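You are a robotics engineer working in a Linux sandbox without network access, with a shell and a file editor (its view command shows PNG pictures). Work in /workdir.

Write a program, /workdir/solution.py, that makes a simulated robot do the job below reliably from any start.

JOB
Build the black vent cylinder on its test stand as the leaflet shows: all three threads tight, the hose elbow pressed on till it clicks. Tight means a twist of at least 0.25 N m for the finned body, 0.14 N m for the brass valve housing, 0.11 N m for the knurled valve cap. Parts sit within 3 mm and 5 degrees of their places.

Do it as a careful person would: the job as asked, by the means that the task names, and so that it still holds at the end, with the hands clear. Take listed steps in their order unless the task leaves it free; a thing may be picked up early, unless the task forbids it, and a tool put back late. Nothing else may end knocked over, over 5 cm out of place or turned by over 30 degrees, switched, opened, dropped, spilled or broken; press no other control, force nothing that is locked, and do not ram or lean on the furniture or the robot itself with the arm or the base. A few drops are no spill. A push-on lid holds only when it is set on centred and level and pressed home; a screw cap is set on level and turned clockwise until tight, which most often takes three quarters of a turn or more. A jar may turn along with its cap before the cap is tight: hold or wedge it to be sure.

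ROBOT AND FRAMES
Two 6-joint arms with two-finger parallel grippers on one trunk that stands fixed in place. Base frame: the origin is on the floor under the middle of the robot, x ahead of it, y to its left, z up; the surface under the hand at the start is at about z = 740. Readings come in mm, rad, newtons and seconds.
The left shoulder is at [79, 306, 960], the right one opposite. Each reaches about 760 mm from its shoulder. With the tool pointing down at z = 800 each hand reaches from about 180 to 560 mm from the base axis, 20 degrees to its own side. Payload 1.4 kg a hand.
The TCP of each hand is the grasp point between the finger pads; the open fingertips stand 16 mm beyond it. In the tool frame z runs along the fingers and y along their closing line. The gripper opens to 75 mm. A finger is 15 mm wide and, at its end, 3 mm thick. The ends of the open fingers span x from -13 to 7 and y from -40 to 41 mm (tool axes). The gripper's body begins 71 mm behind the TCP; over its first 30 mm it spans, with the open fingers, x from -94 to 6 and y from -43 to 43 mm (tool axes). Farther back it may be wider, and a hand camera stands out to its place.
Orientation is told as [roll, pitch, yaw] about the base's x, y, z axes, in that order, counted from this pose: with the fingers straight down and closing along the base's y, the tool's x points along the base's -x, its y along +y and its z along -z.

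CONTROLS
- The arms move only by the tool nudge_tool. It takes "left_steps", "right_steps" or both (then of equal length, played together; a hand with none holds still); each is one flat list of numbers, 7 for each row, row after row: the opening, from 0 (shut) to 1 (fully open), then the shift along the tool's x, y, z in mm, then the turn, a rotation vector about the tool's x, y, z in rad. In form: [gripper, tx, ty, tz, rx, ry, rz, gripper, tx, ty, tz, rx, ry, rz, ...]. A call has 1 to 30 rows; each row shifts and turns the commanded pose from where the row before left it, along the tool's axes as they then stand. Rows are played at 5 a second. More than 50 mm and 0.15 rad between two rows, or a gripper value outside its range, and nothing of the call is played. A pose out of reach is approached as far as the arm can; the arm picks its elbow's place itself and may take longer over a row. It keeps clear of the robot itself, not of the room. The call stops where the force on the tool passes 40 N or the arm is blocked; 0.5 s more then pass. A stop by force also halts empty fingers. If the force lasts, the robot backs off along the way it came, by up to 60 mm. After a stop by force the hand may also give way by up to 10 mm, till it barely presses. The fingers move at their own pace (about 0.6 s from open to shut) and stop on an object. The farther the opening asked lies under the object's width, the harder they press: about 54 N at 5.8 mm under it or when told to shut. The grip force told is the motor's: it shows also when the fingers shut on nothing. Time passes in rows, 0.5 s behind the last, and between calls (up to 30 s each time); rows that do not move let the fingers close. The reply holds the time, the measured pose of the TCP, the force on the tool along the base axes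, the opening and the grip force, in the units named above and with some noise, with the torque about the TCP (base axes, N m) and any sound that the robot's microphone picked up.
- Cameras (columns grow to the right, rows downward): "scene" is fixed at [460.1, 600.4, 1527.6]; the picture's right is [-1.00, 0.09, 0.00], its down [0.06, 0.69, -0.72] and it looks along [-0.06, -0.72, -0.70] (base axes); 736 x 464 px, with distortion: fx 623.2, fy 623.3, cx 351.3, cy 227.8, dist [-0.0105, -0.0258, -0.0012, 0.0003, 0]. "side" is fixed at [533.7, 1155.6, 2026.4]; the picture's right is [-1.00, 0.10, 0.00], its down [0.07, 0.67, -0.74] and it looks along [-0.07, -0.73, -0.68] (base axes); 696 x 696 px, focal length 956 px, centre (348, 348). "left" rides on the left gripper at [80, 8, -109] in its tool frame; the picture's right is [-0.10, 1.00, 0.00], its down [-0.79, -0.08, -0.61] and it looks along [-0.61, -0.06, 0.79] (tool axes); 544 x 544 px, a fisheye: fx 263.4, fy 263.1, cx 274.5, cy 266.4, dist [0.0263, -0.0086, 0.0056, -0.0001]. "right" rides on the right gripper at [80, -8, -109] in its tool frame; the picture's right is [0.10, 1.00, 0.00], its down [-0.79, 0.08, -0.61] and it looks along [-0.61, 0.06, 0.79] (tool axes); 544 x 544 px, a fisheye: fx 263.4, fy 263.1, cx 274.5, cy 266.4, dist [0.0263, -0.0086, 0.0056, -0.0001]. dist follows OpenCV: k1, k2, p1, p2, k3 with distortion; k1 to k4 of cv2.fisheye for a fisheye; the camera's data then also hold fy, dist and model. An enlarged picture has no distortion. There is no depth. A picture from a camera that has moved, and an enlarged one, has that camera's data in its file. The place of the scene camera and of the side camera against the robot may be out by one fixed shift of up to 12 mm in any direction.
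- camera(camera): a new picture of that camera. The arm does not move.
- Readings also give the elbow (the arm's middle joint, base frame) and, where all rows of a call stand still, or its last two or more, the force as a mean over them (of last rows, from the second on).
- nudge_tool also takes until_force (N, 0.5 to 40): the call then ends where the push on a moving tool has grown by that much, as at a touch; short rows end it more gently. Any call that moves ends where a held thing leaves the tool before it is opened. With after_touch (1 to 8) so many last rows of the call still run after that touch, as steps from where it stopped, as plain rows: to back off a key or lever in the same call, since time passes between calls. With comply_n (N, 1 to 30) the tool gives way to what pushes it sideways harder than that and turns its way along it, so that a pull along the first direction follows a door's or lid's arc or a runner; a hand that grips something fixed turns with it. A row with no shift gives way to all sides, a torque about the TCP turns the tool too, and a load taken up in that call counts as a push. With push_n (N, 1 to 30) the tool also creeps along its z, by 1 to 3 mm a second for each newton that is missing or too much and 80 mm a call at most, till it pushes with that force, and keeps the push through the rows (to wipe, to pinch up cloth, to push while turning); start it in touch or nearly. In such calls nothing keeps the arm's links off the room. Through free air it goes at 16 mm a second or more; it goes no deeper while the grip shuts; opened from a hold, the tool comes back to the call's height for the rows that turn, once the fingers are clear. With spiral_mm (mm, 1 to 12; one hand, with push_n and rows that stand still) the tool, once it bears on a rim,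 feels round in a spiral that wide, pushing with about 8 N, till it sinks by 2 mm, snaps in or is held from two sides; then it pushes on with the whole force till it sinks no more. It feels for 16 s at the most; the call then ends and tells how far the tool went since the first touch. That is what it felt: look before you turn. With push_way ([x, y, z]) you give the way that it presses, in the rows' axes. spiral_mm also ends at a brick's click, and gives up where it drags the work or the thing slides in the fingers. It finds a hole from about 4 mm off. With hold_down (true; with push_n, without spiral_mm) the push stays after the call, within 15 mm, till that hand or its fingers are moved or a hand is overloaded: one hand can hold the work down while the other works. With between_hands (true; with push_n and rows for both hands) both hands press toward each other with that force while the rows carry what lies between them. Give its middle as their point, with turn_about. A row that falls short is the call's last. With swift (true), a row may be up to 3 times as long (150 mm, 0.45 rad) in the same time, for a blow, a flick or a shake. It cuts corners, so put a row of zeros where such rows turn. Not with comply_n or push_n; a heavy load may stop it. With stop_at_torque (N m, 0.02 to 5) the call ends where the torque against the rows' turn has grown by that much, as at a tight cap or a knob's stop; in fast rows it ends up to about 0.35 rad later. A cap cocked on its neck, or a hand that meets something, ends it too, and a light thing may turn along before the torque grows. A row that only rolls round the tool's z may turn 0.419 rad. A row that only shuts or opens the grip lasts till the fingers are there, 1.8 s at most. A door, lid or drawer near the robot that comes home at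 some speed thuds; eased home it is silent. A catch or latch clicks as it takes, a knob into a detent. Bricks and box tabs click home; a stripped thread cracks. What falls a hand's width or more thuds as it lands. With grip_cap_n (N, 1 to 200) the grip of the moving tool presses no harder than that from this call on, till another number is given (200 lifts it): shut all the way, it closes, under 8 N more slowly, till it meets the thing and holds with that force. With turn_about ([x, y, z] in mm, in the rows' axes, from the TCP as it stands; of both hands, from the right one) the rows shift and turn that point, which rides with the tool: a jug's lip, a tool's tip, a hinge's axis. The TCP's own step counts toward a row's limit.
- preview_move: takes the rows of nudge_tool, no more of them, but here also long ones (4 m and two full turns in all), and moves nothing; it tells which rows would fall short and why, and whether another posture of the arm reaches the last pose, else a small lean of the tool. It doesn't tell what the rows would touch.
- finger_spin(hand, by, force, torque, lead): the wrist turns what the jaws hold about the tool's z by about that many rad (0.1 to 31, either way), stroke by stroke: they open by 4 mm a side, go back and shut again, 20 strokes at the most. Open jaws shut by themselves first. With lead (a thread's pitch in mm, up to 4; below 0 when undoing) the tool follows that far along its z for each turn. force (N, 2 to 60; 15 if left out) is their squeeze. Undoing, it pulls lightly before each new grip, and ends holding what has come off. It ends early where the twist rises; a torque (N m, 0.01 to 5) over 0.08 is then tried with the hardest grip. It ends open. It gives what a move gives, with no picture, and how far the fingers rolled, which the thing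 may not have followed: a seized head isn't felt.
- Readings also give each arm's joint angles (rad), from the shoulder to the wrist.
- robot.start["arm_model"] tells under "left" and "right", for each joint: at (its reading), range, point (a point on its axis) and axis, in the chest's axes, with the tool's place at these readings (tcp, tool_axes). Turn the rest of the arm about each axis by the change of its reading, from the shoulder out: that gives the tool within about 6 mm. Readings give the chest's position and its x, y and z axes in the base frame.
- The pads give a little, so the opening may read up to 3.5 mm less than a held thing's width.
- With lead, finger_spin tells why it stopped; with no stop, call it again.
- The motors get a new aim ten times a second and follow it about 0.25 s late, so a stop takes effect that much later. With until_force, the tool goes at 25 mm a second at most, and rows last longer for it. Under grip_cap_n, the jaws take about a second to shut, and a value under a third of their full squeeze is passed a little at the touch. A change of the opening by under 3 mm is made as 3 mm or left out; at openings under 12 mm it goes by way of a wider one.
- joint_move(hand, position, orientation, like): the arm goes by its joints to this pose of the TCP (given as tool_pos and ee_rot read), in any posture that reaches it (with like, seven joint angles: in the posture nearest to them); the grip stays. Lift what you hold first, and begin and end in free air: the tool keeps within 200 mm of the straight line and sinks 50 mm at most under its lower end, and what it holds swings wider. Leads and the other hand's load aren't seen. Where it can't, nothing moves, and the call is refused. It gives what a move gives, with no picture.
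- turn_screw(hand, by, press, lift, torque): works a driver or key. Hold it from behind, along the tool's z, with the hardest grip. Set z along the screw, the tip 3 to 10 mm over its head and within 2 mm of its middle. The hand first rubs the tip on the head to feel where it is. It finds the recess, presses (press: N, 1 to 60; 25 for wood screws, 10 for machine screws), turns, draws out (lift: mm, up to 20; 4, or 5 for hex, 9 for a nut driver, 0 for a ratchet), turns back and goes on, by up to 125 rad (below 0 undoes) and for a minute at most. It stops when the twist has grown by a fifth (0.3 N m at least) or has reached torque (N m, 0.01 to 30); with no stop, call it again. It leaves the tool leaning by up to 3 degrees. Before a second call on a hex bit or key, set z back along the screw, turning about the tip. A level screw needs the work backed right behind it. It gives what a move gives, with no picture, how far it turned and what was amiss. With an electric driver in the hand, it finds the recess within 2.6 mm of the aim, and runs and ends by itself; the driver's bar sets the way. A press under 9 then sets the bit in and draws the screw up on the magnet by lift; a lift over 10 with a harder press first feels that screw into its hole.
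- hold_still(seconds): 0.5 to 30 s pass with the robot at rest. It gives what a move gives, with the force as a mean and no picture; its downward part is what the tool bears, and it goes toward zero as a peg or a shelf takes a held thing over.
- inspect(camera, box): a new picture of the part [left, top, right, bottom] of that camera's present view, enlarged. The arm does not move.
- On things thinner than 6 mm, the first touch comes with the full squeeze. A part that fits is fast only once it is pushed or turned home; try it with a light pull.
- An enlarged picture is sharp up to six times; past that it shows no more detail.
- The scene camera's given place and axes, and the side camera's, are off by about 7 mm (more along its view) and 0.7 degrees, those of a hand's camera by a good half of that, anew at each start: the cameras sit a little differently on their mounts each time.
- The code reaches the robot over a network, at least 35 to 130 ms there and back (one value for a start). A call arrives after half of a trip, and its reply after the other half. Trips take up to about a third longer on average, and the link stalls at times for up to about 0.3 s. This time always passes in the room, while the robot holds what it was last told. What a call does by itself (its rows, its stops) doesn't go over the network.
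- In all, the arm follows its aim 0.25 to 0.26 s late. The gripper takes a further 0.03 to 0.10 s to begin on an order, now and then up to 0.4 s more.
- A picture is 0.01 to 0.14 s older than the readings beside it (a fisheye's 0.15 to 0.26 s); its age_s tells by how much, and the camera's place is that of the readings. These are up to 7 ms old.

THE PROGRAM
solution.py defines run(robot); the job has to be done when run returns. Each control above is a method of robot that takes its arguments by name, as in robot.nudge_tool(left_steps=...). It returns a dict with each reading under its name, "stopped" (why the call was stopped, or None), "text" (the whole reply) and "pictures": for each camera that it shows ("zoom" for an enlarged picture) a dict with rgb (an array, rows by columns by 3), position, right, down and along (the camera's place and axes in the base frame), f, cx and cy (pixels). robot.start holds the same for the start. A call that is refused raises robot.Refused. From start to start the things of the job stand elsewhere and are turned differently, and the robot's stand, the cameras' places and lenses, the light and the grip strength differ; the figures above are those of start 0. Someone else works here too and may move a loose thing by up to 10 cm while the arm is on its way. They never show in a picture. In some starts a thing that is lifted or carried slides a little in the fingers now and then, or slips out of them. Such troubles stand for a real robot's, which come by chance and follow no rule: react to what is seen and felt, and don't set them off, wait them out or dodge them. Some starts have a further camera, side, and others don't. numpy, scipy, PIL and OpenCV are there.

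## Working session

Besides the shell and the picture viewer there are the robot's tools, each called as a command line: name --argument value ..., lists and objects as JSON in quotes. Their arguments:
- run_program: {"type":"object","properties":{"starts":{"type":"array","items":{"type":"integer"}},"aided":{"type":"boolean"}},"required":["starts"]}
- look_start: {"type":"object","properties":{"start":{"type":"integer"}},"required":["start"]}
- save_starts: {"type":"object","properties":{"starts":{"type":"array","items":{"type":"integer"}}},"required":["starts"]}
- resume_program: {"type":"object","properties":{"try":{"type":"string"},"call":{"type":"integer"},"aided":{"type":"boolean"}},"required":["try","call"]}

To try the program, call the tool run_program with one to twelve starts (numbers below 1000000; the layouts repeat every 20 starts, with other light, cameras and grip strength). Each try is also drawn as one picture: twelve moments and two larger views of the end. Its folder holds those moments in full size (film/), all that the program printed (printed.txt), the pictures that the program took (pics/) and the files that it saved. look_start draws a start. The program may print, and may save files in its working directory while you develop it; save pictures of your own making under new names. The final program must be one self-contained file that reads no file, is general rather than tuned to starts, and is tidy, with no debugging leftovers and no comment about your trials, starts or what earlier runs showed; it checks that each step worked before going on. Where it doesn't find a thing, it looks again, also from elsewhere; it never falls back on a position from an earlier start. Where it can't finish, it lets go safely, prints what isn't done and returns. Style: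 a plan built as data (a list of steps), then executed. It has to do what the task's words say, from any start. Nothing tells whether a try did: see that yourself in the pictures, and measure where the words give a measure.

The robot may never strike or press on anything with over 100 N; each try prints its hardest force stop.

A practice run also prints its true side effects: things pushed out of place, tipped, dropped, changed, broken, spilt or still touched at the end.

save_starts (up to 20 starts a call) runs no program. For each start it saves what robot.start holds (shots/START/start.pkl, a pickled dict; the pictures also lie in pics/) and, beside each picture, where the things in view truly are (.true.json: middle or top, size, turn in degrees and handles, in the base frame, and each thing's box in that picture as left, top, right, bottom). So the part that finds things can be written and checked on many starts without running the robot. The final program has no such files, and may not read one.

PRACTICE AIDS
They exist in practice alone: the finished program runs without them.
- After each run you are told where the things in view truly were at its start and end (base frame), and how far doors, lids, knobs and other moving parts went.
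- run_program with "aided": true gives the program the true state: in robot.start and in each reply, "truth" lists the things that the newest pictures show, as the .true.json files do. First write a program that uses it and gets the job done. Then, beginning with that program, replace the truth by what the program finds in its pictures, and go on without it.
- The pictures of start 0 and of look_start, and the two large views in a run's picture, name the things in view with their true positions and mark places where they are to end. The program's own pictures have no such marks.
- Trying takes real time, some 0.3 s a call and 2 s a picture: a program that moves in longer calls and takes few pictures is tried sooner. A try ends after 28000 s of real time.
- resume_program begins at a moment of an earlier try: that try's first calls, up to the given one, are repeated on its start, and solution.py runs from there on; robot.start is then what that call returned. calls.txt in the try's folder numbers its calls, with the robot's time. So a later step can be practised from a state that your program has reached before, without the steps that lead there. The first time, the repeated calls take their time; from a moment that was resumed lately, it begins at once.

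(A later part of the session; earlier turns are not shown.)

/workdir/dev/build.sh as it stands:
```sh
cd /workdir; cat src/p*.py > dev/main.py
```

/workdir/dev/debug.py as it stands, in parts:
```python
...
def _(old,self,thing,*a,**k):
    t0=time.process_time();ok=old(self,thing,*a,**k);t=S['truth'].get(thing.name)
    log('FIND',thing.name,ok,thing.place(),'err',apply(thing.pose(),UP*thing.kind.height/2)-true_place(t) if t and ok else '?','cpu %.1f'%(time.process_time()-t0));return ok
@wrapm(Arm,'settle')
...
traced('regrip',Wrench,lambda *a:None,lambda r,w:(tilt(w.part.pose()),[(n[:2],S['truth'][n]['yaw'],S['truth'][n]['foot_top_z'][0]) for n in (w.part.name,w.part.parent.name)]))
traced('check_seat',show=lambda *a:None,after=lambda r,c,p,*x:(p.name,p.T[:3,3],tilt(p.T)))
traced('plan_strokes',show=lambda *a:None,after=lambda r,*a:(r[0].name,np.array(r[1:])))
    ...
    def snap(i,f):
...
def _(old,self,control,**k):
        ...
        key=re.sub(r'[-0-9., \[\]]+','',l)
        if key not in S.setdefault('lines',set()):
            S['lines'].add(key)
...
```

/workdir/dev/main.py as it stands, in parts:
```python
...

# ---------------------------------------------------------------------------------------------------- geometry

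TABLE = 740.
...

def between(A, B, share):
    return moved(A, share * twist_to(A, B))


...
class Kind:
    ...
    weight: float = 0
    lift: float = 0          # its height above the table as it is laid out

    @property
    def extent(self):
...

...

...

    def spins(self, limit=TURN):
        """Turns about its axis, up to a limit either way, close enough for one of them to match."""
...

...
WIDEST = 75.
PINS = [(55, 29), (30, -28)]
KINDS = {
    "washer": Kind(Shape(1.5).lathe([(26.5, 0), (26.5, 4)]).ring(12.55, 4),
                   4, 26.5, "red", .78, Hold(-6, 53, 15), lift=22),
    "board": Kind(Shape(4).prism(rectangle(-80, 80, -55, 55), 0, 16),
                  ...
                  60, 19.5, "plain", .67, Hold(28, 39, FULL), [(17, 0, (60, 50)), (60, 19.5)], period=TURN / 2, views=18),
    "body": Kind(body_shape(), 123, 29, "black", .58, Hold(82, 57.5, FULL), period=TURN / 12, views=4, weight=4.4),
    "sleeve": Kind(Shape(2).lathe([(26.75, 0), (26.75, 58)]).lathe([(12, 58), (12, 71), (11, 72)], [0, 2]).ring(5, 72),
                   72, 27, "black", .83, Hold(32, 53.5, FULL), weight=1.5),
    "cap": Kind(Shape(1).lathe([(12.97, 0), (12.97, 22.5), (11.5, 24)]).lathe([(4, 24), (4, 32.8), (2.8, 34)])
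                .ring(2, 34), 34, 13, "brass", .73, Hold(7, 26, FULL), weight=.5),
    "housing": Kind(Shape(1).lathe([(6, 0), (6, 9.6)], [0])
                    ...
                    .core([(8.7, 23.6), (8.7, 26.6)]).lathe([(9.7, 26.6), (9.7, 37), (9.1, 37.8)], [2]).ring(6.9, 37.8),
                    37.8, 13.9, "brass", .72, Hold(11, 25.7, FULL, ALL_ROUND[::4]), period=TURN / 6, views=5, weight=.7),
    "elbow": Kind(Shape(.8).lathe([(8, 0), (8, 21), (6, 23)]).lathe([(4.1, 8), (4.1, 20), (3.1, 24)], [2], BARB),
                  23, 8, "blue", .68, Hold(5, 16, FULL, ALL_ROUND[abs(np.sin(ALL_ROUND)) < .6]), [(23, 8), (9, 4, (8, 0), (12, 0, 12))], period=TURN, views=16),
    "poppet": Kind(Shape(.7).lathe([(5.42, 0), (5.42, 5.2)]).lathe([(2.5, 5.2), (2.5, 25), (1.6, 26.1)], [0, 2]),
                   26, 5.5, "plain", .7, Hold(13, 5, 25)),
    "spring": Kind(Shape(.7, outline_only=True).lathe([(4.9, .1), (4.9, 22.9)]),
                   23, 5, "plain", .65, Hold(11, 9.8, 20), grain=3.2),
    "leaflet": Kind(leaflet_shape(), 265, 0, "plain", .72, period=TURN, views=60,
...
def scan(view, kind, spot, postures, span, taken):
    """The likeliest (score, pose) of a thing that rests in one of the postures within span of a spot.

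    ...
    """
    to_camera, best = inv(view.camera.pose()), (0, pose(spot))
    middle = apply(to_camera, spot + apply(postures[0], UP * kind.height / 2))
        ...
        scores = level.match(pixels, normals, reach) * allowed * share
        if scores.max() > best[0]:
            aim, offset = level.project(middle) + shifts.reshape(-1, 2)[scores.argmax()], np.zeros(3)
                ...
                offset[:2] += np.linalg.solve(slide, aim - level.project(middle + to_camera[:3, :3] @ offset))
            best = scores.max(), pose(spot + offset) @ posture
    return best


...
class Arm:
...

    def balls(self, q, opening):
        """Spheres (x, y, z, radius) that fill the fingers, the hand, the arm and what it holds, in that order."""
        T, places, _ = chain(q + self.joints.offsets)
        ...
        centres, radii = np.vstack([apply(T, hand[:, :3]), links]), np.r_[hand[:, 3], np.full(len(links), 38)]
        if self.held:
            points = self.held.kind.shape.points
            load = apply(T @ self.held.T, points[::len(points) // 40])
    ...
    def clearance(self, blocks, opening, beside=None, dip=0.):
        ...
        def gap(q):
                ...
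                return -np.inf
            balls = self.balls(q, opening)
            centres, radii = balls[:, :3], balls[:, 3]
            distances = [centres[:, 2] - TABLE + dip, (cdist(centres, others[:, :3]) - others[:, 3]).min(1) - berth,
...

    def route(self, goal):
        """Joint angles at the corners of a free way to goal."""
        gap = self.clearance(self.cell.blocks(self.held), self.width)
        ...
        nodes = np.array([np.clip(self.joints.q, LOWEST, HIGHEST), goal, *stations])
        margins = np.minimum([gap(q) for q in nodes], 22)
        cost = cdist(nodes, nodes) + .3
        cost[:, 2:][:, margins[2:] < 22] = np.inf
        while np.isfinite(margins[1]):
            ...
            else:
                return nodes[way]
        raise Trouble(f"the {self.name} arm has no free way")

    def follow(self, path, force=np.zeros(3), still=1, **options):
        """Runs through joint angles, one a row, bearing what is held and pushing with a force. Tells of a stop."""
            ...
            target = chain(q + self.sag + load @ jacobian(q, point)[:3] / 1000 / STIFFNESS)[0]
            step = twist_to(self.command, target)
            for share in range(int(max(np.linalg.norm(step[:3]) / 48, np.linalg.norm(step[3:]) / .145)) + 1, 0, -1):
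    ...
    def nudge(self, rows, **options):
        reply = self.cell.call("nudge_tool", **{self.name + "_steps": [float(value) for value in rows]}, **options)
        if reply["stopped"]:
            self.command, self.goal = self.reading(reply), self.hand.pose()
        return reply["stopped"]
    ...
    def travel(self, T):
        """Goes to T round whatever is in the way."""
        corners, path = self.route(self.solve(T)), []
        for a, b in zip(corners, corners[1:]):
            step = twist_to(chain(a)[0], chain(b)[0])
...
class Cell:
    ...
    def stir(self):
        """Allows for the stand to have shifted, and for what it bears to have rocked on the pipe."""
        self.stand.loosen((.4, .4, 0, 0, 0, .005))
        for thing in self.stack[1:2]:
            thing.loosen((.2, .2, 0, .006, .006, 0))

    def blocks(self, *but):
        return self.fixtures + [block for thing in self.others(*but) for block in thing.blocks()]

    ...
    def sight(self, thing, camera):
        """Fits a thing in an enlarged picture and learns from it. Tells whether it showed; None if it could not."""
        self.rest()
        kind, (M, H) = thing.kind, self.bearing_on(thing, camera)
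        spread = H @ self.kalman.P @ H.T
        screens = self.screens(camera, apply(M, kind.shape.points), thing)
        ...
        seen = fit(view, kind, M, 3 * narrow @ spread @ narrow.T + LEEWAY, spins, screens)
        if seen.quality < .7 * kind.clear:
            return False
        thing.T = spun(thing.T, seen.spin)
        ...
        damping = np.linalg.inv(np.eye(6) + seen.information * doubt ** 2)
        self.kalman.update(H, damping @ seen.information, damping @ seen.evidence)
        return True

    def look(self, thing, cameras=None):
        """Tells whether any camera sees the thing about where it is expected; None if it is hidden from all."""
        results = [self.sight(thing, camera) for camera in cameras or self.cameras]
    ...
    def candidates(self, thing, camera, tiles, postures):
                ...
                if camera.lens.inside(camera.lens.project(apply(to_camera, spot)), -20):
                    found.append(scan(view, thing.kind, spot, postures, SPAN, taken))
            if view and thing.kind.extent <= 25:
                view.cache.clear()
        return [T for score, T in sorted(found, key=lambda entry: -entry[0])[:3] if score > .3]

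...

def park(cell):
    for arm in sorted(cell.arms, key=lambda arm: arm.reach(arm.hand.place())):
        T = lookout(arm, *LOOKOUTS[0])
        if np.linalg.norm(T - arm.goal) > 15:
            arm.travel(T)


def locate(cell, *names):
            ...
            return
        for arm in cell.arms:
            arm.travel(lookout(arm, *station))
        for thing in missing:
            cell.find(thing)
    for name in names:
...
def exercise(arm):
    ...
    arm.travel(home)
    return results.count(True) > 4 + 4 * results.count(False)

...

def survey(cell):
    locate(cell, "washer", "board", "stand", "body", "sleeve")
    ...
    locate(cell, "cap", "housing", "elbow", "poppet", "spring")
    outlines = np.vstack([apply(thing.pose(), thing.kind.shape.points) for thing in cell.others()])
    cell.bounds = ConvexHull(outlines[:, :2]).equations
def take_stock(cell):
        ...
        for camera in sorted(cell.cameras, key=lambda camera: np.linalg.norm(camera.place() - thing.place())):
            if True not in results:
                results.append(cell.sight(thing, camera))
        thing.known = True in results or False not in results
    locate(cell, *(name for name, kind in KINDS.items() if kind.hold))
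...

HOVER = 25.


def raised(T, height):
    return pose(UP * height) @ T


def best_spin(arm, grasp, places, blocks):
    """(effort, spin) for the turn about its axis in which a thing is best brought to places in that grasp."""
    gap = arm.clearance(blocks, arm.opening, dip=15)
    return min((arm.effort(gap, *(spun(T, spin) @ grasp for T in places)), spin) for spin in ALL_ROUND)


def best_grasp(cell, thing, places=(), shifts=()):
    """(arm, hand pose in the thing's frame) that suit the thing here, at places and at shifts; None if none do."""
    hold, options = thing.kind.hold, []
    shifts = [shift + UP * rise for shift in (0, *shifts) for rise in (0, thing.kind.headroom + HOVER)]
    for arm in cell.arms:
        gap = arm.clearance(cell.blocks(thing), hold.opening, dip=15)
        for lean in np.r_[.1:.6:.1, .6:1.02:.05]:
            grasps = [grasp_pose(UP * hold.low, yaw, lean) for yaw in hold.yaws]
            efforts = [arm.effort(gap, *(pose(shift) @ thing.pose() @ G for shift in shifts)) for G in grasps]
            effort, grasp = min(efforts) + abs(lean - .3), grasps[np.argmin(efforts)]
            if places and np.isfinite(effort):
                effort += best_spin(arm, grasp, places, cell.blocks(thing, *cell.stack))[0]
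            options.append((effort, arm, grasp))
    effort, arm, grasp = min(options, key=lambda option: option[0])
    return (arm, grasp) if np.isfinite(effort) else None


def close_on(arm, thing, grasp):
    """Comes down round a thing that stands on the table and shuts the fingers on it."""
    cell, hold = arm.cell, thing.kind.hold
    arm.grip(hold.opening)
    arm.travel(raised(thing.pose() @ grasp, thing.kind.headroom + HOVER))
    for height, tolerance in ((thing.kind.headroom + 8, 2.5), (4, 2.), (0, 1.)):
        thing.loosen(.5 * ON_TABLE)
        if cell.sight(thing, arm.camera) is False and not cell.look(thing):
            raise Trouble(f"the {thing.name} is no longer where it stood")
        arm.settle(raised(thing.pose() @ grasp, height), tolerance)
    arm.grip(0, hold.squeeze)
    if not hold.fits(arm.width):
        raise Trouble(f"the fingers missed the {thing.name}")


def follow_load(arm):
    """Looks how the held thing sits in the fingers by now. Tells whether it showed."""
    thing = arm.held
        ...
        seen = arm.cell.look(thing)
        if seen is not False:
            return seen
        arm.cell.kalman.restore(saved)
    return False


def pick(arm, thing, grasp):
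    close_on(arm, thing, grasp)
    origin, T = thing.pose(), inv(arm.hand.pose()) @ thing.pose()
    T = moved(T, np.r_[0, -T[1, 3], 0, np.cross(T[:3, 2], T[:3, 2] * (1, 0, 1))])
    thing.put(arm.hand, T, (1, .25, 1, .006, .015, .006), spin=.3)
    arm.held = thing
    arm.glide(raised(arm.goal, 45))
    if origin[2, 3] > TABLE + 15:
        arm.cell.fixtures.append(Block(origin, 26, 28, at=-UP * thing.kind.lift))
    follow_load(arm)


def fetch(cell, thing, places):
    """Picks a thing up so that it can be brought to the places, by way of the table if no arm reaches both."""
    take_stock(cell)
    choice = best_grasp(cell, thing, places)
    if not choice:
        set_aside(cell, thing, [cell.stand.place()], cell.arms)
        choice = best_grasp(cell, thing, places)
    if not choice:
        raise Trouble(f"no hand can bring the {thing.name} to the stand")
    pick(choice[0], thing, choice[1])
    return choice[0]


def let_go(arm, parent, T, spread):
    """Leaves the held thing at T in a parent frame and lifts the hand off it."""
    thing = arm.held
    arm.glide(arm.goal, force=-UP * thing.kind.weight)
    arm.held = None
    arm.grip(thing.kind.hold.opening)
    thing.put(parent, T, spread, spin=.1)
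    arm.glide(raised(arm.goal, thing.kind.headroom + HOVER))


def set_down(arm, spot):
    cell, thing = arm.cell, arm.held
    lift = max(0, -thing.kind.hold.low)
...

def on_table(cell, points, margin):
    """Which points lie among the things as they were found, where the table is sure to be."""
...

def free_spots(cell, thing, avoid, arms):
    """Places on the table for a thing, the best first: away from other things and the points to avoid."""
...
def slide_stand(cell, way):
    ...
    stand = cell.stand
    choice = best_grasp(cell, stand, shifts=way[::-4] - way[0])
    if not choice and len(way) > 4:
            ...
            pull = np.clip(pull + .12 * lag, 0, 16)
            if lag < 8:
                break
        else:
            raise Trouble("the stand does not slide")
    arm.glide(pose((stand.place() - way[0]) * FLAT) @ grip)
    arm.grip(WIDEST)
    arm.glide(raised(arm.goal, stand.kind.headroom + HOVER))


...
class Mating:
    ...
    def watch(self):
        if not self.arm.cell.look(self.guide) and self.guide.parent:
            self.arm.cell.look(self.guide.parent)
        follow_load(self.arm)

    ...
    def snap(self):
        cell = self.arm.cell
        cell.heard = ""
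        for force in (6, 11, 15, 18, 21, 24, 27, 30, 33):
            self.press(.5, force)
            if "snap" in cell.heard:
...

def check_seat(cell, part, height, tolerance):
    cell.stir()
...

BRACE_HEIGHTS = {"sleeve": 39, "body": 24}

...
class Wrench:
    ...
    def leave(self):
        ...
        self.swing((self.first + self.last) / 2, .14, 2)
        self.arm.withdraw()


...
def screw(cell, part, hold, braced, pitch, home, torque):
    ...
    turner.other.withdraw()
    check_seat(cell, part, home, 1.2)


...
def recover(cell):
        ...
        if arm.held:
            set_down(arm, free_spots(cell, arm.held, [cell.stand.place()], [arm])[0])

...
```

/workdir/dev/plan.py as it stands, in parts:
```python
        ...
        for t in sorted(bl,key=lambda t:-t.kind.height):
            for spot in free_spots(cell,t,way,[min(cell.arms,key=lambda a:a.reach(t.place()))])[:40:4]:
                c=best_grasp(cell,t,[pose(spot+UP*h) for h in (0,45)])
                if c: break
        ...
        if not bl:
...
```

View /workdir/tmp/a.png

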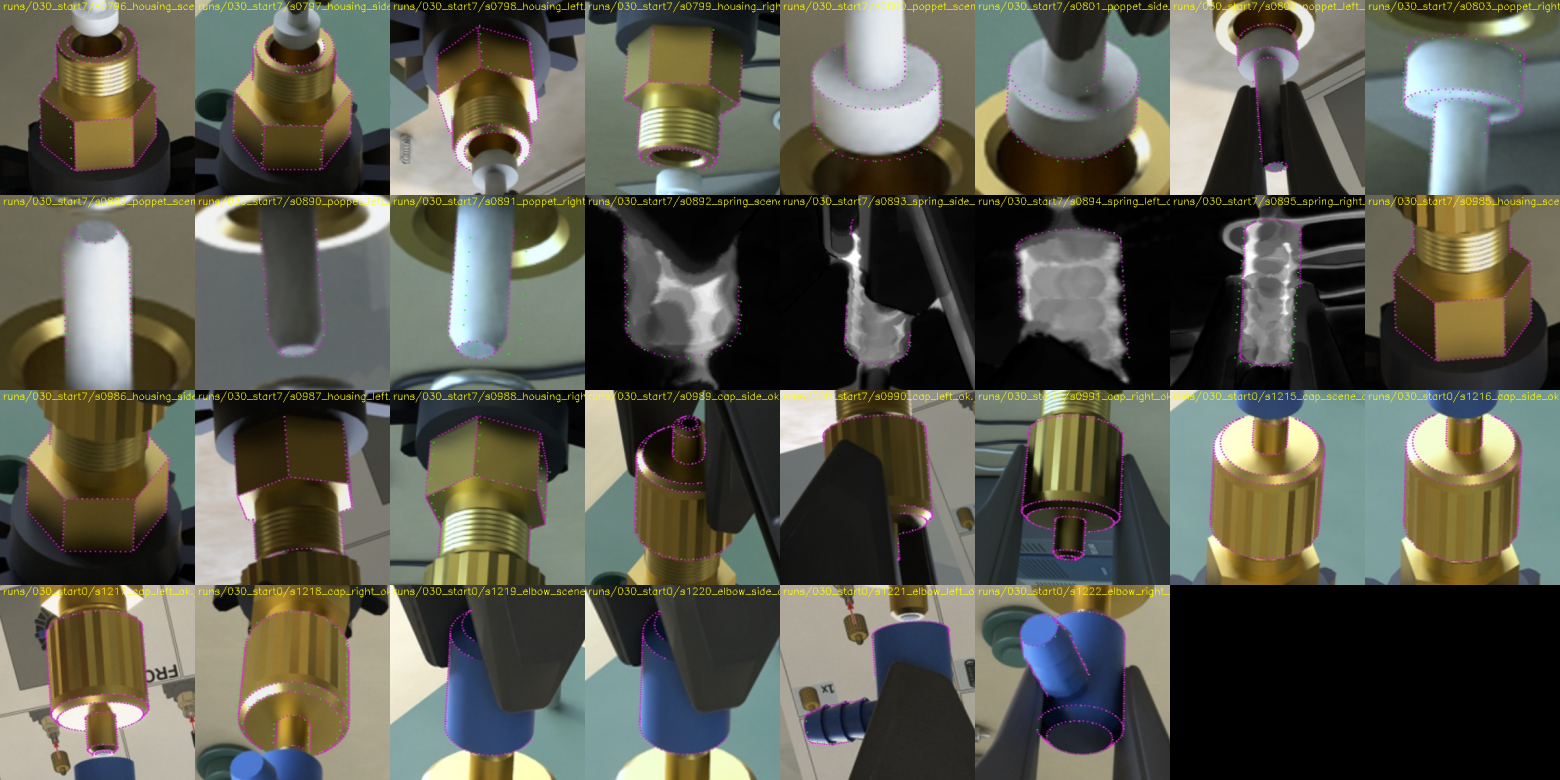

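```bash
cd /workdir/dev; python - <<'E'
from ed import *
# --- arm
sub("    def balls(self, q, opening):\n        \"\"\"Spheres (x, y, z, radius) that fill the fingers, the hand, the arm and what it holds, in that order.\"\"\"","    def balls(self, q, opening, laden=True):\n        \"\"\"Spheres (x, y, z, radius) that fill the fingers, the hand, the arm and, if laden, what it holds.\"\"\"")
sub("        if self.held:\n            points = self.held.kind","        if self.held and laden:\n            points = self.held.kind")
sub("balls = self.balls(q, opening)\n","balls = self.balls(q, opening, laden=not dip)\n")
sub('''    def route(self, goal):
        """Joint angles at the corners of a free way to goal."""''','''    def route(self, goal, margin):
        """Joint angles at the corners of a way to goal that keeps a margin to everything; empty if there is none."""''')
sub("margins = np.minimum([gap(q) for q in nodes], 22)","margins = np.minimum([gap(q) for q in nodes], margin)")
sub("margins[2:] < 22]","margins[2:] < margin]")
sub('''                return nodes[way]
        raise Trouble(f"the {self.name} arm has no free way")''','''                return list(nodes[way])
        return []''')
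cut("    def follow(self","            step = twist_to(self.command",'''    def target(self, q, force=np.zeros(3)):
        """The pose to command for the soft joints to rest at q while they bear what is held and push with a force."""
        T = chain(q)[0]
        point = apply(T @ self.held.T, UP * self.held.kind.height / 2) if self.held else apply(T, PINCH)
        load = force + UP * (self.held.kind.weight if self.held else 0)
        return chain(q + self.sag + load @ jacobian(q, point)[:3] / 1000 / STIFFNESS)[0]

    def follow(self, path, force=np.zeros(3), **options):
        """Runs through joint angles, one a row. Tells of a stop."""
        rows = []
        for q in [*path, path[-1]]:
            target = self.target(q, force)
''')
sub('        if reply["stopped"]:\n            self.command','        if reply["stopped"] or "as far as the arm can" in reply["text"]:\n            self.command')
sub('''        corners, path = self.route(self.solve(T)), []
''','''        corners, path = self.route(self.solve(T), 22) or self.route(self.solve(T), 12), []
        if not corners:
            raise Trouble(f"the {self.name} arm has no free way")
        self.sag = np.zeros(6)
        self.command = self.target(self.joints.q)
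''')
sub('''    for arm in sorted(cell.arms, key=lambda arm: arm.reach(arm.hand.place())):
        T = lookout(arm, *LOOKOUTS[0])
        if np.linalg.norm(T - arm.goal) > 15:
            arm.travel(T)
''','''    homes = {arm: lookout(arm, *station) for arm in cell.arms}
    for arm in sorted(cell.arms, key=lambda arm: not arm.route(arm.solve(homes[arm]), 22)):
        if np.linalg.norm(homes[arm] - arm.goal) > 15:
            arm.travel(homes[arm])
''')
sub("def park(cell):","def park(cell, station=LOOKOUTS[0]):")
sub('''        for arm in cell.arms:
            arm.travel(lookout(arm, *station))
        for thing in missing:
            cell.find(thing)''','''        park(cell, station)
        for thing in missing:
            cell.find(thing, TILES, thing.kind.postures(fallen=cell.bounds is not None or station != LOOKOUTS[0]))''')
# --- kinds
sub("    lift: float = 0          # its height above the table as it is laid out\n","    lift: float = 0          # its height above the table as it is laid out\n    falls: list = ()         # the ways in which it may lie when it has fallen: (tilt, turn about its axis)\n")
sub("    def spins(self, limit=TURN):",'''    def postures(self, fallen):
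        """Its poses as it stands on a spot of the table and, if it may have fallen, as it lies there."""
        postures = [spun(pose(UP * self.lift), spin) for spin in self.spins()]
        for tilt, spin in self.falls if fallen else ():
            R = rot([0, tilt, 0]) @ rot(UP * spin)
            T = pose(-R[:, 2] * FLAT * self.height / 2 - UP * (self.shape.points @ R[2]).min(), R)
            postures += [swung(T, np.zeros(3), yaw) for yaw in (ALL_ROUND if tilt else [0])]
        return postures

    def spins(self, limit=TURN):''')
sub("Hold(-6, 53, 15), lift=22)","Hold(-6, 53, 15), lift=22, falls=[(0, 0)])")
sub("views=4, weight=4.4)","views=4, weight=4.4,\n                 falls=ON_ITS_SIDE)")
sub("weight=1.5)","weight=1.5, falls=ON_ITS_SIDE)")
sub("Hold(7, 26, FULL), weight=.5)","Hold(7, 26, FULL), weight=.5, falls=ON_ITS_SIDE)")
sub("views=5, weight=.7)","views=5, weight=.7,\n                    falls=[(TURN / 4, TURN / 12)])")
sub("period=TURN, views=16)","period=TURN, views=16,\n                  falls=[(TURN / 4, 1.36), (TURN / 4, -1.36)])")
sub("Hold(13, 5, 25))","Hold(13, 5, 25), falls=[(1.72, 0)])")
sub("grain=3.2)","grain=3.2, falls=ON_ITS_SIDE)")
sub("PINS = [","ON_ITS_SIDE = [(TURN / 4, 0)]\nPINS = [")
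# --- finding
sub('''    """The likeliest (score, pose) of a thing that rests in one of the postures within span of a spot.''','''    """For each posture, the likeliest (score, pose) of a thing that rests so within span of a spot.''')
sub("to_camera, best = inv(view.camera.pose()), (0, pose(spot))","to_camera = inv(view.camera.pose())")
sub("        if scores.max() > best[0]:","        if scores.max() > .3:")
sub("            best = scores.max(), pose(spot + offset) @ posture\n    return best\n","            yield scores.max(), pose(spot + offset) @ posture\n")
sub("found.append(scan(view, thing.kind, spot, postures, SPAN, taken))","found += scan(view, thing.kind, spot, postures, SPAN, taken)")
cut("        return [T for score, T in sorted(found",None,'''        distinct = []
        for _, T in sorted(found, key=lambda entry: -entry[0]):
            twins = [other for other in distinct if np.linalg.norm((other - T)[:3, 3]) < thing.kind.height + 15]
            if len(distinct) < 4 and len(twins) < 2 and all(other[:3, 2] @ T[:3, 2] < .7 for other in twins):
                distinct.append(T)
        return distinct

    def suppose(self, thing, T, camera):
        """Takes it that a thing is where one camera suggests. Tells how clearly the cameras then see it there."""
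        step, spread = thing.kind.shape.step, 60 * ON_TABLE
        if self.bounds is not None:
            spread = spread + ((0, 0, 6, .02, .02, 0) if upright(T) else (0, 0, 6, .08, .08, .15))
        thing.put(None, T, spread, spin=3 * step / thing.kind.extent)
        M, H = self.bearing_on(thing, camera)
        ray = unit(M[:3, 3])
        self.kalman.update(H[:3], (np.eye(3) - np.outer(ray, ray)) / (2 * step) ** 2, np.zeros(3))
        results = [self.sight(thing, camera)]
        results += [self.sight(thing, other) for other in self.cameras if results[0] and other is not camera]
        results = [result for result in results if result is not None]
        return np.mean(results) if np.count_nonzero(results) > 1 else 0

    def find(self, thing, tiles, postures):
        """Scans the table with one camera after another and keeps the clearest match that two cameras agree on."""
        self.rest()
        thing.known = False
        before = self.kalman.save()
        clearest, after = 0, before
        for camera in self.cameras:
            for T in self.candidates(thing, camera, tiles, postures) if clearest < .7 else ():
                clearness = self.suppose(thing, T, camera) if clearest < .95 else 0
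                if clearness > clearest:
                    clearest, after = clearness, self.kalman.save()
                self.kalman.restore(before)
        self.kalman.restore(after)


''')
sub('''        """Fits a thing in an enlarged picture and learns from it. Tells whether it showed; None if it could not."""''','''        """Fits a thing in an enlarged picture and learns from it.

        Tells how clearly it showed, about 1 for a good view; 0 if it did not, and None if it could not.
        """''')
sub("        if seen.quality < .7 * kind.clear:\n            return False","        if seen.quality < .7 * kind.clear:\n            return 0")
sub("damping @ seen.evidence)\n        return True","damping @ seen.evidence)\n        return seen.quality / kind.clear")
sub('"""Tells whether any camera sees the thing about where it is expected; None if it is hidden from all."""','"""Sights a thing with all cameras and tells the best result."""')
sub("return results.count(True) > 4 + 4 * results.count(False)","return sum(map(bool, results)) > 4 + 4 * results.count(0)")
sub("            if True not in results:","            if not any(results):")
sub("thing.known = True in results or False not in results","thing.known = any(results) or 0 not in results")
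sub("if seen is not False:\n            return seen","if seen != 0:\n            return seen")
sub("        arm.cell.kalman.restore(saved)\n    return False","        arm.cell.kalman.restore(saved)\n    return 0")
sub("cell.sight(thing, arm.camera) is False and","cell.sight(thing, arm.camera) == 0 and")
sub("def between(A, B, share):",'''def raised(T, height):
    return pose(UP * height) @ T


def upright(T):
    return T[2, 2] > .9


def between(A, B, share):''')
sub('''            thing.loosen((.2, .2, 0, .006, .006, 0))
''','''            thing.loosen((.2, .2, 0, .006, .006, 0))
        for thing in self.stack[1:]:
            thing.unsettle(.3)
''')
sub("for what it bears to have rocked on the pipe","for what it bears to have rocked and turned on the pipe")
sub("def survey(cell):",'''def read_label(cell):
    """Turns the stand's model, which looks the same from both ends, so that the label is on its -y side."""
    stand, evidence = cell.stand, 0
    for side, camera in itertools.product((-1, 1), cell.cameras):
        face = np.array([[(x, 49.7 * side, z) for x in np.linspace(-28, 28, 80)] for z in (8, 9, 10, 11)])
        squareness = side * unit(apply(inv(stand.pose()), camera.place()) - face[0, 40])[1]
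        points = apply(inv(camera.pose()) @ stand.pose(), face)
        pixels = camera.lens.project(points[0])
        if squareness > .2 and camera.lens.inside(pixels).all() and not cell.screens(camera, points[0], stand):
            cell.rest()
            view = cell.zoom(camera, pixels, 15)
            grey = view.sample(view.project(points), .7).mean(2)
            print_contrast = np.median(np.abs(grey[:, 2:] - grey[:, :-2])) / grey.mean()
            evidence += side * squareness * np.clip(print_contrast / .03 - 1, -1, 1)
    if evidence > 0:
        stand.T = spun(stand.T, TURN / 2)


def survey(cell):''')
sub("    outlines = np.vstack(","    read_label(cell)\n    cell.fixtures.append(Block(cell.things[\"washer\"].pose(), 26, 28, at=-UP * KINDS[\"washer\"].lift))\n    outlines = np.vstack(")
cut("HOVER = 25.","def close_on(",'''HOVER = 25.


def grasps(kind, T):
    """Yields (effort, hand poses in the thing's frame) for each lean at which a thing at T may be taken."""
    hold = kind.hold
    if upright(T):
        for lean in np.r_[.1:.6:.1, .6:1.02:.05]:
            yield abs(lean - .3), [grasp_pose(UP * max(hold.low, TABLE - T[2, 3]), yaw, lean) for yaw in hold.yaws]
        return
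    pinch, floor = apply(T, UP * (hold.low + 7)), apply(T, kind.shape.points)[:, 2].min()
    for lean, skew, end in itertools.product(np.r_[-.4:.6:.2, .6:1.02:.1], np.r_[-.6:.7:.2], (0, TURN / 2)):
        G = grasp_pose(pinch * FLAT + UP * floor, bearing(T[:3, 2]) + end + skew, lean)
        yield abs(lean + .2) + 4 * abs(skew), [inv(T) @ raised(G, max((pinch - apply(G, PINCH))[2], 0))]


def best_spin(arm, thing, grasp, places, spins):
    """(effort, spin) for the turn about its axis in which a thing is best brought to places in that grasp."""
    cell = arm.cell
    stack = [block for part in cell.stack for block in part.kind.blocks(raised(part.pose(), -22))]
    gap = arm.clearance(cell.blocks(thing, *cell.stack) + stack, thing.kind.hold.opening, dip=15)
    return min((arm.effort(gap, *(spun(T, spin) @ grasp for T in places)), spin) for spin in spins)


def best_grasp(cell, thing, T, places=(), spins=(0,), shifts=()):
    """(arm, hand pose in the thing's frame) that suit a thing at T, at places and at shifts; None if none do."""
    options = []
    shifts = [shift + UP * rise for shift in (0, *shifts) for rise in (0, thing.kind.headroom + HOVER)]
    blocks = [block for block in cell.blocks(thing) if block.distance(T[:3, 3]) > 2]
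    for arm in cell.arms:
        gap = arm.clearance(blocks, thing.kind.hold.opening, dip=15)
        for toll, choices in grasps(thing.kind, T):
            efforts = np.array([arm.effort(gap, *(pose(shift) @ T @ G for shift in shifts)) for G in choices])
            for k in np.argsort(efforts)[:1 if len(spins) > 1 else None]:
                if np.isfinite(efforts[k]):
                    options.append((toll + efforts[k] + best_spin(arm, thing, choices[k], places, spins)[0], arm, choices[k]))
    effort, *choice = min(options, key=lambda option: option[0], default=[np.inf])
    return choice if np.isfinite(effort) else None


''')
cut("def close_on(","def follow_load(",'''def close_on(arm, thing, grasp):
    """Comes down round a thing and shuts the fingers on it."""
    cell, hold = arm.cell, thing.kind.hold
    arm.grip(hold.opening)
    arm.travel(raised(thing.pose() @ grasp, thing.kind.headroom + HOVER))
    arm.retreat = arm.goal
    for height, tolerance in ((thing.kind.headroom + 8, 2.5), (4, 2.), (0, 1.)):
        thing.loosen(.5 * ON_TABLE)
        if not cell.sight(thing, arm.camera) and cell.look(thing) == 0:
            raise Trouble(f"the {thing.name} is no longer where it was")
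        arm.settle(raised(thing.pose() @ grasp, height), tolerance)
    arm.grip(0, hold.squeeze)
    if not hold.fits(arm.width):
        raise Trouble(f"the fingers missed the {thing.name}")


''')
cut("def pick(","def on_table(",'''def pick(arm, thing, grasp):
    close_on(arm, thing, grasp)
    doubt, T = 1 if upright(thing.pose()) else 3, inv(arm.hand.pose()) @ thing.pose()
    T = moved(T, np.r_[0, -T[1, 3], 0, np.cross(T[:3, 2], unit(T[:3, 2] * (1, 0, 1)))])
    thing.put(arm.hand, T, doubt * np.array([1, .25, 1, .006, .015, .006]), spin=.3)
    arm.held = thing
    arm.glide(raised(arm.goal, 45))
    arm.retreat = None
    follow_load(arm)


def let_go(arm, parent, T, spread):
    """Leaves the held thing at T in a parent frame and lifts the hand off it."""
    thing = arm.held
    arm.glide(arm.goal, force=-UP * thing.kind.weight)
    arm.held = None
    arm.grip(thing.kind.hold.opening)
    thing.put(parent, T, spread, spin=.1)
    arm.glide(raised(arm.goal, thing.kind.headroom + HOVER))
    arm.retreat = None


def set_down(arm, T, spins):
    cell, thing = arm.cell, arm.held
    lift = max(0, -thing.kind.hold.low)
    T = spun(T, best_spin(arm, thing, inv(thing.T), [raised(T, lift), raised(T, 45)], spins)[1])
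    arm.travel(raised(T, 45) @ inv(thing.T))
    arm.retreat = arm.goal
    for height in (20, 5):
        follow_load(arm)
        arm.settle(raised(T, lift + height) @ inv(thing.T), 1.5)
    arm.glide(raised(T, lift - 3) @ inv(thing.T), pace=3)
    let_go(arm, None, T, (3, 3, 0, 0, 0, 0 if upright(T) else .2))
    cell.look(thing)


''')
cut("def free_spots(","# ------",'''def free_places(cell, thing, T, avoid, arms):
    """Poses like T for a thing on the table, the best first: away from other things and from the points to avoid."""
    kind = thing.kind
    spots = np.array([(x, y, TABLE) for x in range(220, 660, 20) for y in range(-560, 561, 20)])
    spots = spots[on_table(cell, spots, 20)]
    room = np.min([block.distance(spots + 10 * UP) for block in cell.blocks(thing)]
                  + [cdist(spots, avoid).min(1) - 85 - .3 * kind.height], 0)
    room -= kind.extent if upright(T) else np.hypot(kind.extent, kind.height / 2)
    stretch = np.max([np.abs(arm.reach(spots) - 380) for arm in arms], 0)
    chosen = []
    for k in np.argsort(np.maximum(stretch, 70) - 3 * np.minimum(room, 50) - .3 * np.minimum(room, 120)):
        if room[k] > 12 and len(chosen) < 6 and all(np.linalg.norm(spots[k] - spot) > 60 for spot in chosen):
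            chosen.append(spots[k])
    foot = apply(T, UP * kind.height / 2) * FLAT + UP * apply(T, kind.shape.points)[:, 2].min()
    return [pose(spot - foot) @ T for spot in chosen]


def set_aside(cell, thing, avoid, arms, suits=None):
    """Puts a thing on a free place of the table; suits, if given, tells which of its poses there would do."""
    turns, spins = (ALL_ROUND[::4], [0]) if suits or not upright(thing.pose()) else ([0], ALL_ROUND)
    for place, turn in itertools.product(free_places(cell, thing, thing.pose(), avoid, arms), turns):
        T = swung(place, apply(place, UP * thing.kind.height / 2), turn)
        if not suits or suits(T):
            choice = best_grasp(cell, thing, thing.pose(), [raised(T, thing.kind.lift / 3), raised(T, 45)], spins)
            if choice:
                pick(choice[0], thing, choice[1])
                set_down(choice[0], T, spins)
                return take_stock(cell)
    raise Trouble(f"no hand can move the {thing.name}")


def fetch(cell, thing, places, spins):
    """Picks a thing up so that it can be brought to the places, with a new grip on the way if need be."""
    def suits(T):
        return best_grasp(cell, thing, T, places, spins)

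    if not suits(thing.pose()):
        set_aside(cell, thing, [cell.stand.place()], cell.arms, suits)
    choice = suits(thing.pose())
    if not choice:
        raise Trouble(f"no hand can bring the {thing.name} to the stand")
    pick(choice[0], thing, choice[1])
    return choice[0]


''')
sub("best_grasp(cell, stand, shifts=","best_grasp(cell, stand, stand.pose(), shifts=")
sub('''            if lag < 8:
                break''','''            arm.retreat = raised(arm.hand.pose(), stand.kind.headroom + HOVER)
            if lag < 8:
                break''')
sub('''    arm.glide(pose((stand.place() - way[0]) * FLAT) @ grip)
    arm.grip(WIDEST)
    arm.glide(raised(arm.goal, stand.kind.headroom + HOVER))
''','''    arm.withdraw()
''')
cut("        if not self.arm.cell.look(self.guide) and","        follow_load(self.arm)",'''        cell = self.arm.cell
        if not cell.look(self.guide) and not any(cell.look(thing) for thing in cell.stack[::-1]):
            raise Trouble("the stand is no longer where it was")
''')
cut("def check_seat(","BRACE_HEIGHTS",'''def seated(cell, part, lowest, highest):
    """Looks whether a part sits on the axis of its guide, between two heights."""
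    cell.stir()
    cell.look(part.parent)
    for doubt in (1, 5):
        part.loosen(doubt * np.array([.2, .2, 1.2, .01, .01, 0]))
        seen = cell.look(part)
        if seen != 0:
            x, y, z = part.T[:3, 3]
            return np.hypot(x, y) < 2.5 and lowest < z < highest and part.T[2, 2] > np.cos(.08)
    part.known = False
    return False


def mount(cell, part, guide, stops, release, rest, firmest=3., turn=0., snaps=False):
    """Lets a part down the axis of a guide. Heights are those of its foot over the guide's foot.

    It is lined up over each of the stops and let go at release, from where it comes to rest.
    """
    part, guide = cell.things[part], cell.things[guide]
    take_stock(cell)
    top = stops[0] + HOVER
    places = [guide.pose() @ spun(pose(UP * z), -a) for z, a in ((top, 0), (release, 0), (release, turn))]
    spins = [bearing((inv(guide.pose()) @ cell.stand.pose())[:3, 0])] if part.kind.period == TURN else ALL_ROUND
    arm = fetch(cell, part, places, spins)
    mating = Mating(arm, guide, best_spin(arm, part, inv(part.T), places, spins)[1])
    arm.travel(mating.aim(top))
    arm.retreat = arm.goal
    take_watch(arm.other, apply(guide.pose(), UP * stops[0]))
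    mating.watch()
    for _ in range(4):
        for height in (stops[0] + 7, *stops):
            mating.line_up(height + 3)
        if mating.sink(stops[-1], release, firmest):
            break
    else:
        raise Trouble(f"the {part.name} does not go onto the {guide.name}")
    if turn:
        mating.turn(turn)
    if snaps:
        mating.snap()
    let_go(arm, guide, spun(pose(UP * rest), mating.spin), (.3, .3, 1, .01, .01, 0))
    if not seated(cell, part, rest - 2, rest + 2):
        raise Trouble(f"the {part.name} does not sit in its place")
    cell.stack.append(part)


''')
sub("    check_seat(cell, part, home, 1.2)\n",'''    if not seated(cell, part, home - 1.5, home + 1.2):
        raise Trouble(f"the {part.name} is not screwed home")
''')
sub("set_down(arm, free_spots(cell, arm.held, [cell.stand.place()], [arm])[0])","set_down(arm, free_places(cell, arm.held, np.eye(4), [cell.stand.place()], [arm])[0], ALL_ROUND)")
s=open('debug.py').read()
s=s.replace("traced('check_seat'","traced('seated'").replace("ok=old(self,thing,*a,**k);t=S['truth'].get(thing.name)","old(self,thing,*a,**k);ok=thing.known;t=S['truth'].get(thing.name)").replace("log('FIND',thing.name,ok,thing.place(),","log('FIND',thing.name,ok,thing.place(),thing.pose()[:3,2],")
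s=s.replace("if key not in S.setdefault('lines',set()):","if ' row ' in l and 'stopped' not in l: log('   !',l[:200])\n        elif key not in S.setdefault('lines',set()):")
s+='''
traced('read_label',show=lambda *a:None,after=lambda r,c:('%.0f'%np.degrees(bearing(c.stand.pose()[:3,0])),S['truth'].get('stand',{}).get('yaw')))
traced('suppose',Cell,lambda *a:None,lambda r,c,t,T,cam:(t.name,cam.name,T[:3,3],T[:3,2],'%.2f'%r))
traced('set_aside',show=lambda c,t,*a:t.name)
'''
open('debug.py','w').write(s)
s=open('plan.py').read()
s=s.replace("for spot in free_spots(cell,t,way,[min(cell.arms,key=lambda a:a.reach(t.place()))])[:40:4]:\n                c=best_grasp(cell,t,[pose(spot+UP*h) for h in (0,45)])","for spot in free_places(cell,t,t.pose(),way,[min(cell.arms,key=lambda a:a.reach(t.place()))]):\n                spot=spot[:3,3];c=best_grasp(cell,t,t.pose(),[pose(spot+UP*h) for h in (0,45)],ALL_ROUND)").replace("best_grasp(cell,cell.stand,shifts","best_grasp(cell,cell.stand,cell.stand.pose(),shifts").replace("c=best_grasp(cell,p,places);","c=best_grasp(cell,p,p.pose(),places,[0] if p.name=='elbow' else ALL_ROUND);").replace("best_grasp(cell,p) else","best_grasp(cell,p,p.pose()) else")
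open('plan.py','w').write(s)
E
cd ..; sh dev/build.sh; python dev/plan.py | sed -E 's/\[[^]]*\]//g'; cat > dev/t16.py <<'E'
from plan import *
for s in range(20):
    cell=make(s);out=[]
    cell.zoom=lambda c,p,m:c.lens
    cell.look(cell.stand)
    for side, camera in itertools.product((-1, 1), cell.cameras):
        stand=cell.stand
        face = np.array([[(x, 49.7 * side, z) for x in np.linspace(-28, 28, 80)] for z in (8, 9, 10, 11)])
        sq = side * unit(apply(inv(stand.pose()), camera.place()) - face[0, 40])[1]
        points = apply(inv(camera.pose()) @ stand.pose(), face);v=camera.lens
        if sq>.2 and v.inside(v.project(points[0])).all() and not cell.screens(camera, points[0], stand):
            grey = v.sample(v.project(points), .7).mean(2);out.append('%d%s %.1f %.3f'%(side,camera.name[:2],sq,np.median(np.abs(grey[:, 2:] - grey[:, :-2])) / grey.mean()))
    print(s,out)
E
cat > solution.py <<'E'
import sys;sys.path.insert(0,'/workdir/dev')
from debug import *
def run(robot):
    play(robot)
E
sed -i 's/^            evidence += side \* squareness/            DBG(side, camera.name, round(squareness,2), round(print_contrast,4))\n&/' dev/main.py; echo "main.DBG=lambda *a:log('   DBG',*a)" >> dev/debug.py
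```

```text
0 r 464 387 | sl:l0.3 wa:l0.6 bo:r0.7  ho:r0.3  po:r0.4 sp:r0.4 ca:r0.3  el:r0.4 4s
1 r 615 475 | sl:r0.5 wa:l0.7 bo:r0.7  ho:r0.4  po:r0.5 sp:r0.5 ca:r0.5  el:RELAY 4s
2 drag 50 ('r', '0.3') r 558 414 | sl:l0.5 wa:l0.5 bo:r0.6  ho:r0.5  po:l0.8 sp:r0.6 ca:r0.4  el:RELAY 5s
3 MOVE housing drag 240 ('r', '0.8') r 554 420 | sl:r0.3 wa:r0.4 bo:l0.8  ho:r0.3  po:r0.4 sp:r0.4 ca:r0.4  el:RELAY 5s
4 MOVE sleeve drag 180 ('r', '0.9') r 616 482 | sl:r0.5 wa:l1.0 bo:r0.5  ho:r0.5  po:r0.5 sp:r0.6 ca:r0.6  el:r0.6 4s
5 r 344 539 | sl:l0.3 wa:l0.3 bo:l0.1  ho:l0.3  po:l0.3 sp:r0.7 ca:l0.6  el:r0.8 4s
6 drag 60 ('l', '0.4') r 482 568 | sl:l0.3 wa:l0.3 bo:l0.4  ho:r0.8  po:l0.5 sp:r0.8 ca:l0.6  el:r1.0 5s
7 r 332 513 | sl:l0.2 wa:l0.3 bo:l0.3  ho:l0.3  po:l0.4 sp:r0.6 ca:r0.7  el:r0.7 5s
8 drag 70 ('l', '0.3') r 385 583 | sl:l0.2 wa:l0.3 bo:l0.3  ho:l0.5  po:l0.6 sp:r0.9 ca:l0.3  el:l0.4 6s
9 drag 110 ('l', '0.3') r 465 414 | sl:r0.3 wa:l0.5 bo:l0.3  ho:l0.4  po:l0.5 sp:r0.4 ca:r0.4  el:r0.5 6s
10 r 322 514 | sl:l0.2 wa:l0.3 bo:l0.3  ho:l0.3  po:r0.6 sp:r0.6 ca:l0.3  el:r0.9 4s
11 drag 130 ('l', '0.3') r 305 649 | sl:l0.3 wa:l0.3 bo:l0.3  ho:l0.3  po:l0.3 sp:l0.3 ca:l0.3  el:l0.8 5s
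12 drag 90 ('l', '0.3') r 449 599 | sl:l0.3 wa:l0.3 bo:l0.5  ho:l0.8  po:l0.5 sp:r0.9 ca:l0.5  el:RELAY 4s
13 drag 130 ('r', '0.5') r 504 423 | sl:l0.3 wa:l0.3 bo:l0.6  ho:r0.6  po:r0.5 sp:r0.8 ca:r0.4  el:r0.4 5s
14 MOVE spring drag 120 ('l', '0.3') r 335 569 | sl:l0.1 wa:l0.3 bo:l0.3  ho:r0.8  po:r0.8 sp:l0.3 ca:l0.3  el:l0.6 6s
15 MOVE sleeve MOVE poppet drag 240 ('l', '0.8') r 419 537 | sl:l0.3 wa:l0.3 bo:l0.4  ho:l0.6  po:l0.4 sp:r0.7 ca:l0.4  el:r0.8 5s
16 drag 120 ('r', '0.3') r 463 445 | sl:l0.8 wa:l0.3 bo:l0.3  ho:l0.4  po:r0.4 sp:r0.5 ca:l0.5  el:r0.5 5s
17 drag 60 ('l', '0.3') r 442 566 | sl:l0.1 wa:l0.3 bo:l0.3  ho:l0.5  po:r0.8 sp:l0.8 ca:r0.9  el:RELAY 5s
18 drag 100 ('l', '0.3') r 475 607 | sl:l0.3 wa:l0.3 bo:l0.3  ho:r0.9  po:l0.5 sp:l0.5 ca:l1.0  el:r1.0 4s
19 drag 80 ('r', '0.3') r 560 421 | sl:r0.3 wa:r0.3 bo:r0.3  ho:r0.3  po:r0.4 sp:r0.4 ca:r0.4  el:r0.6 6s
```

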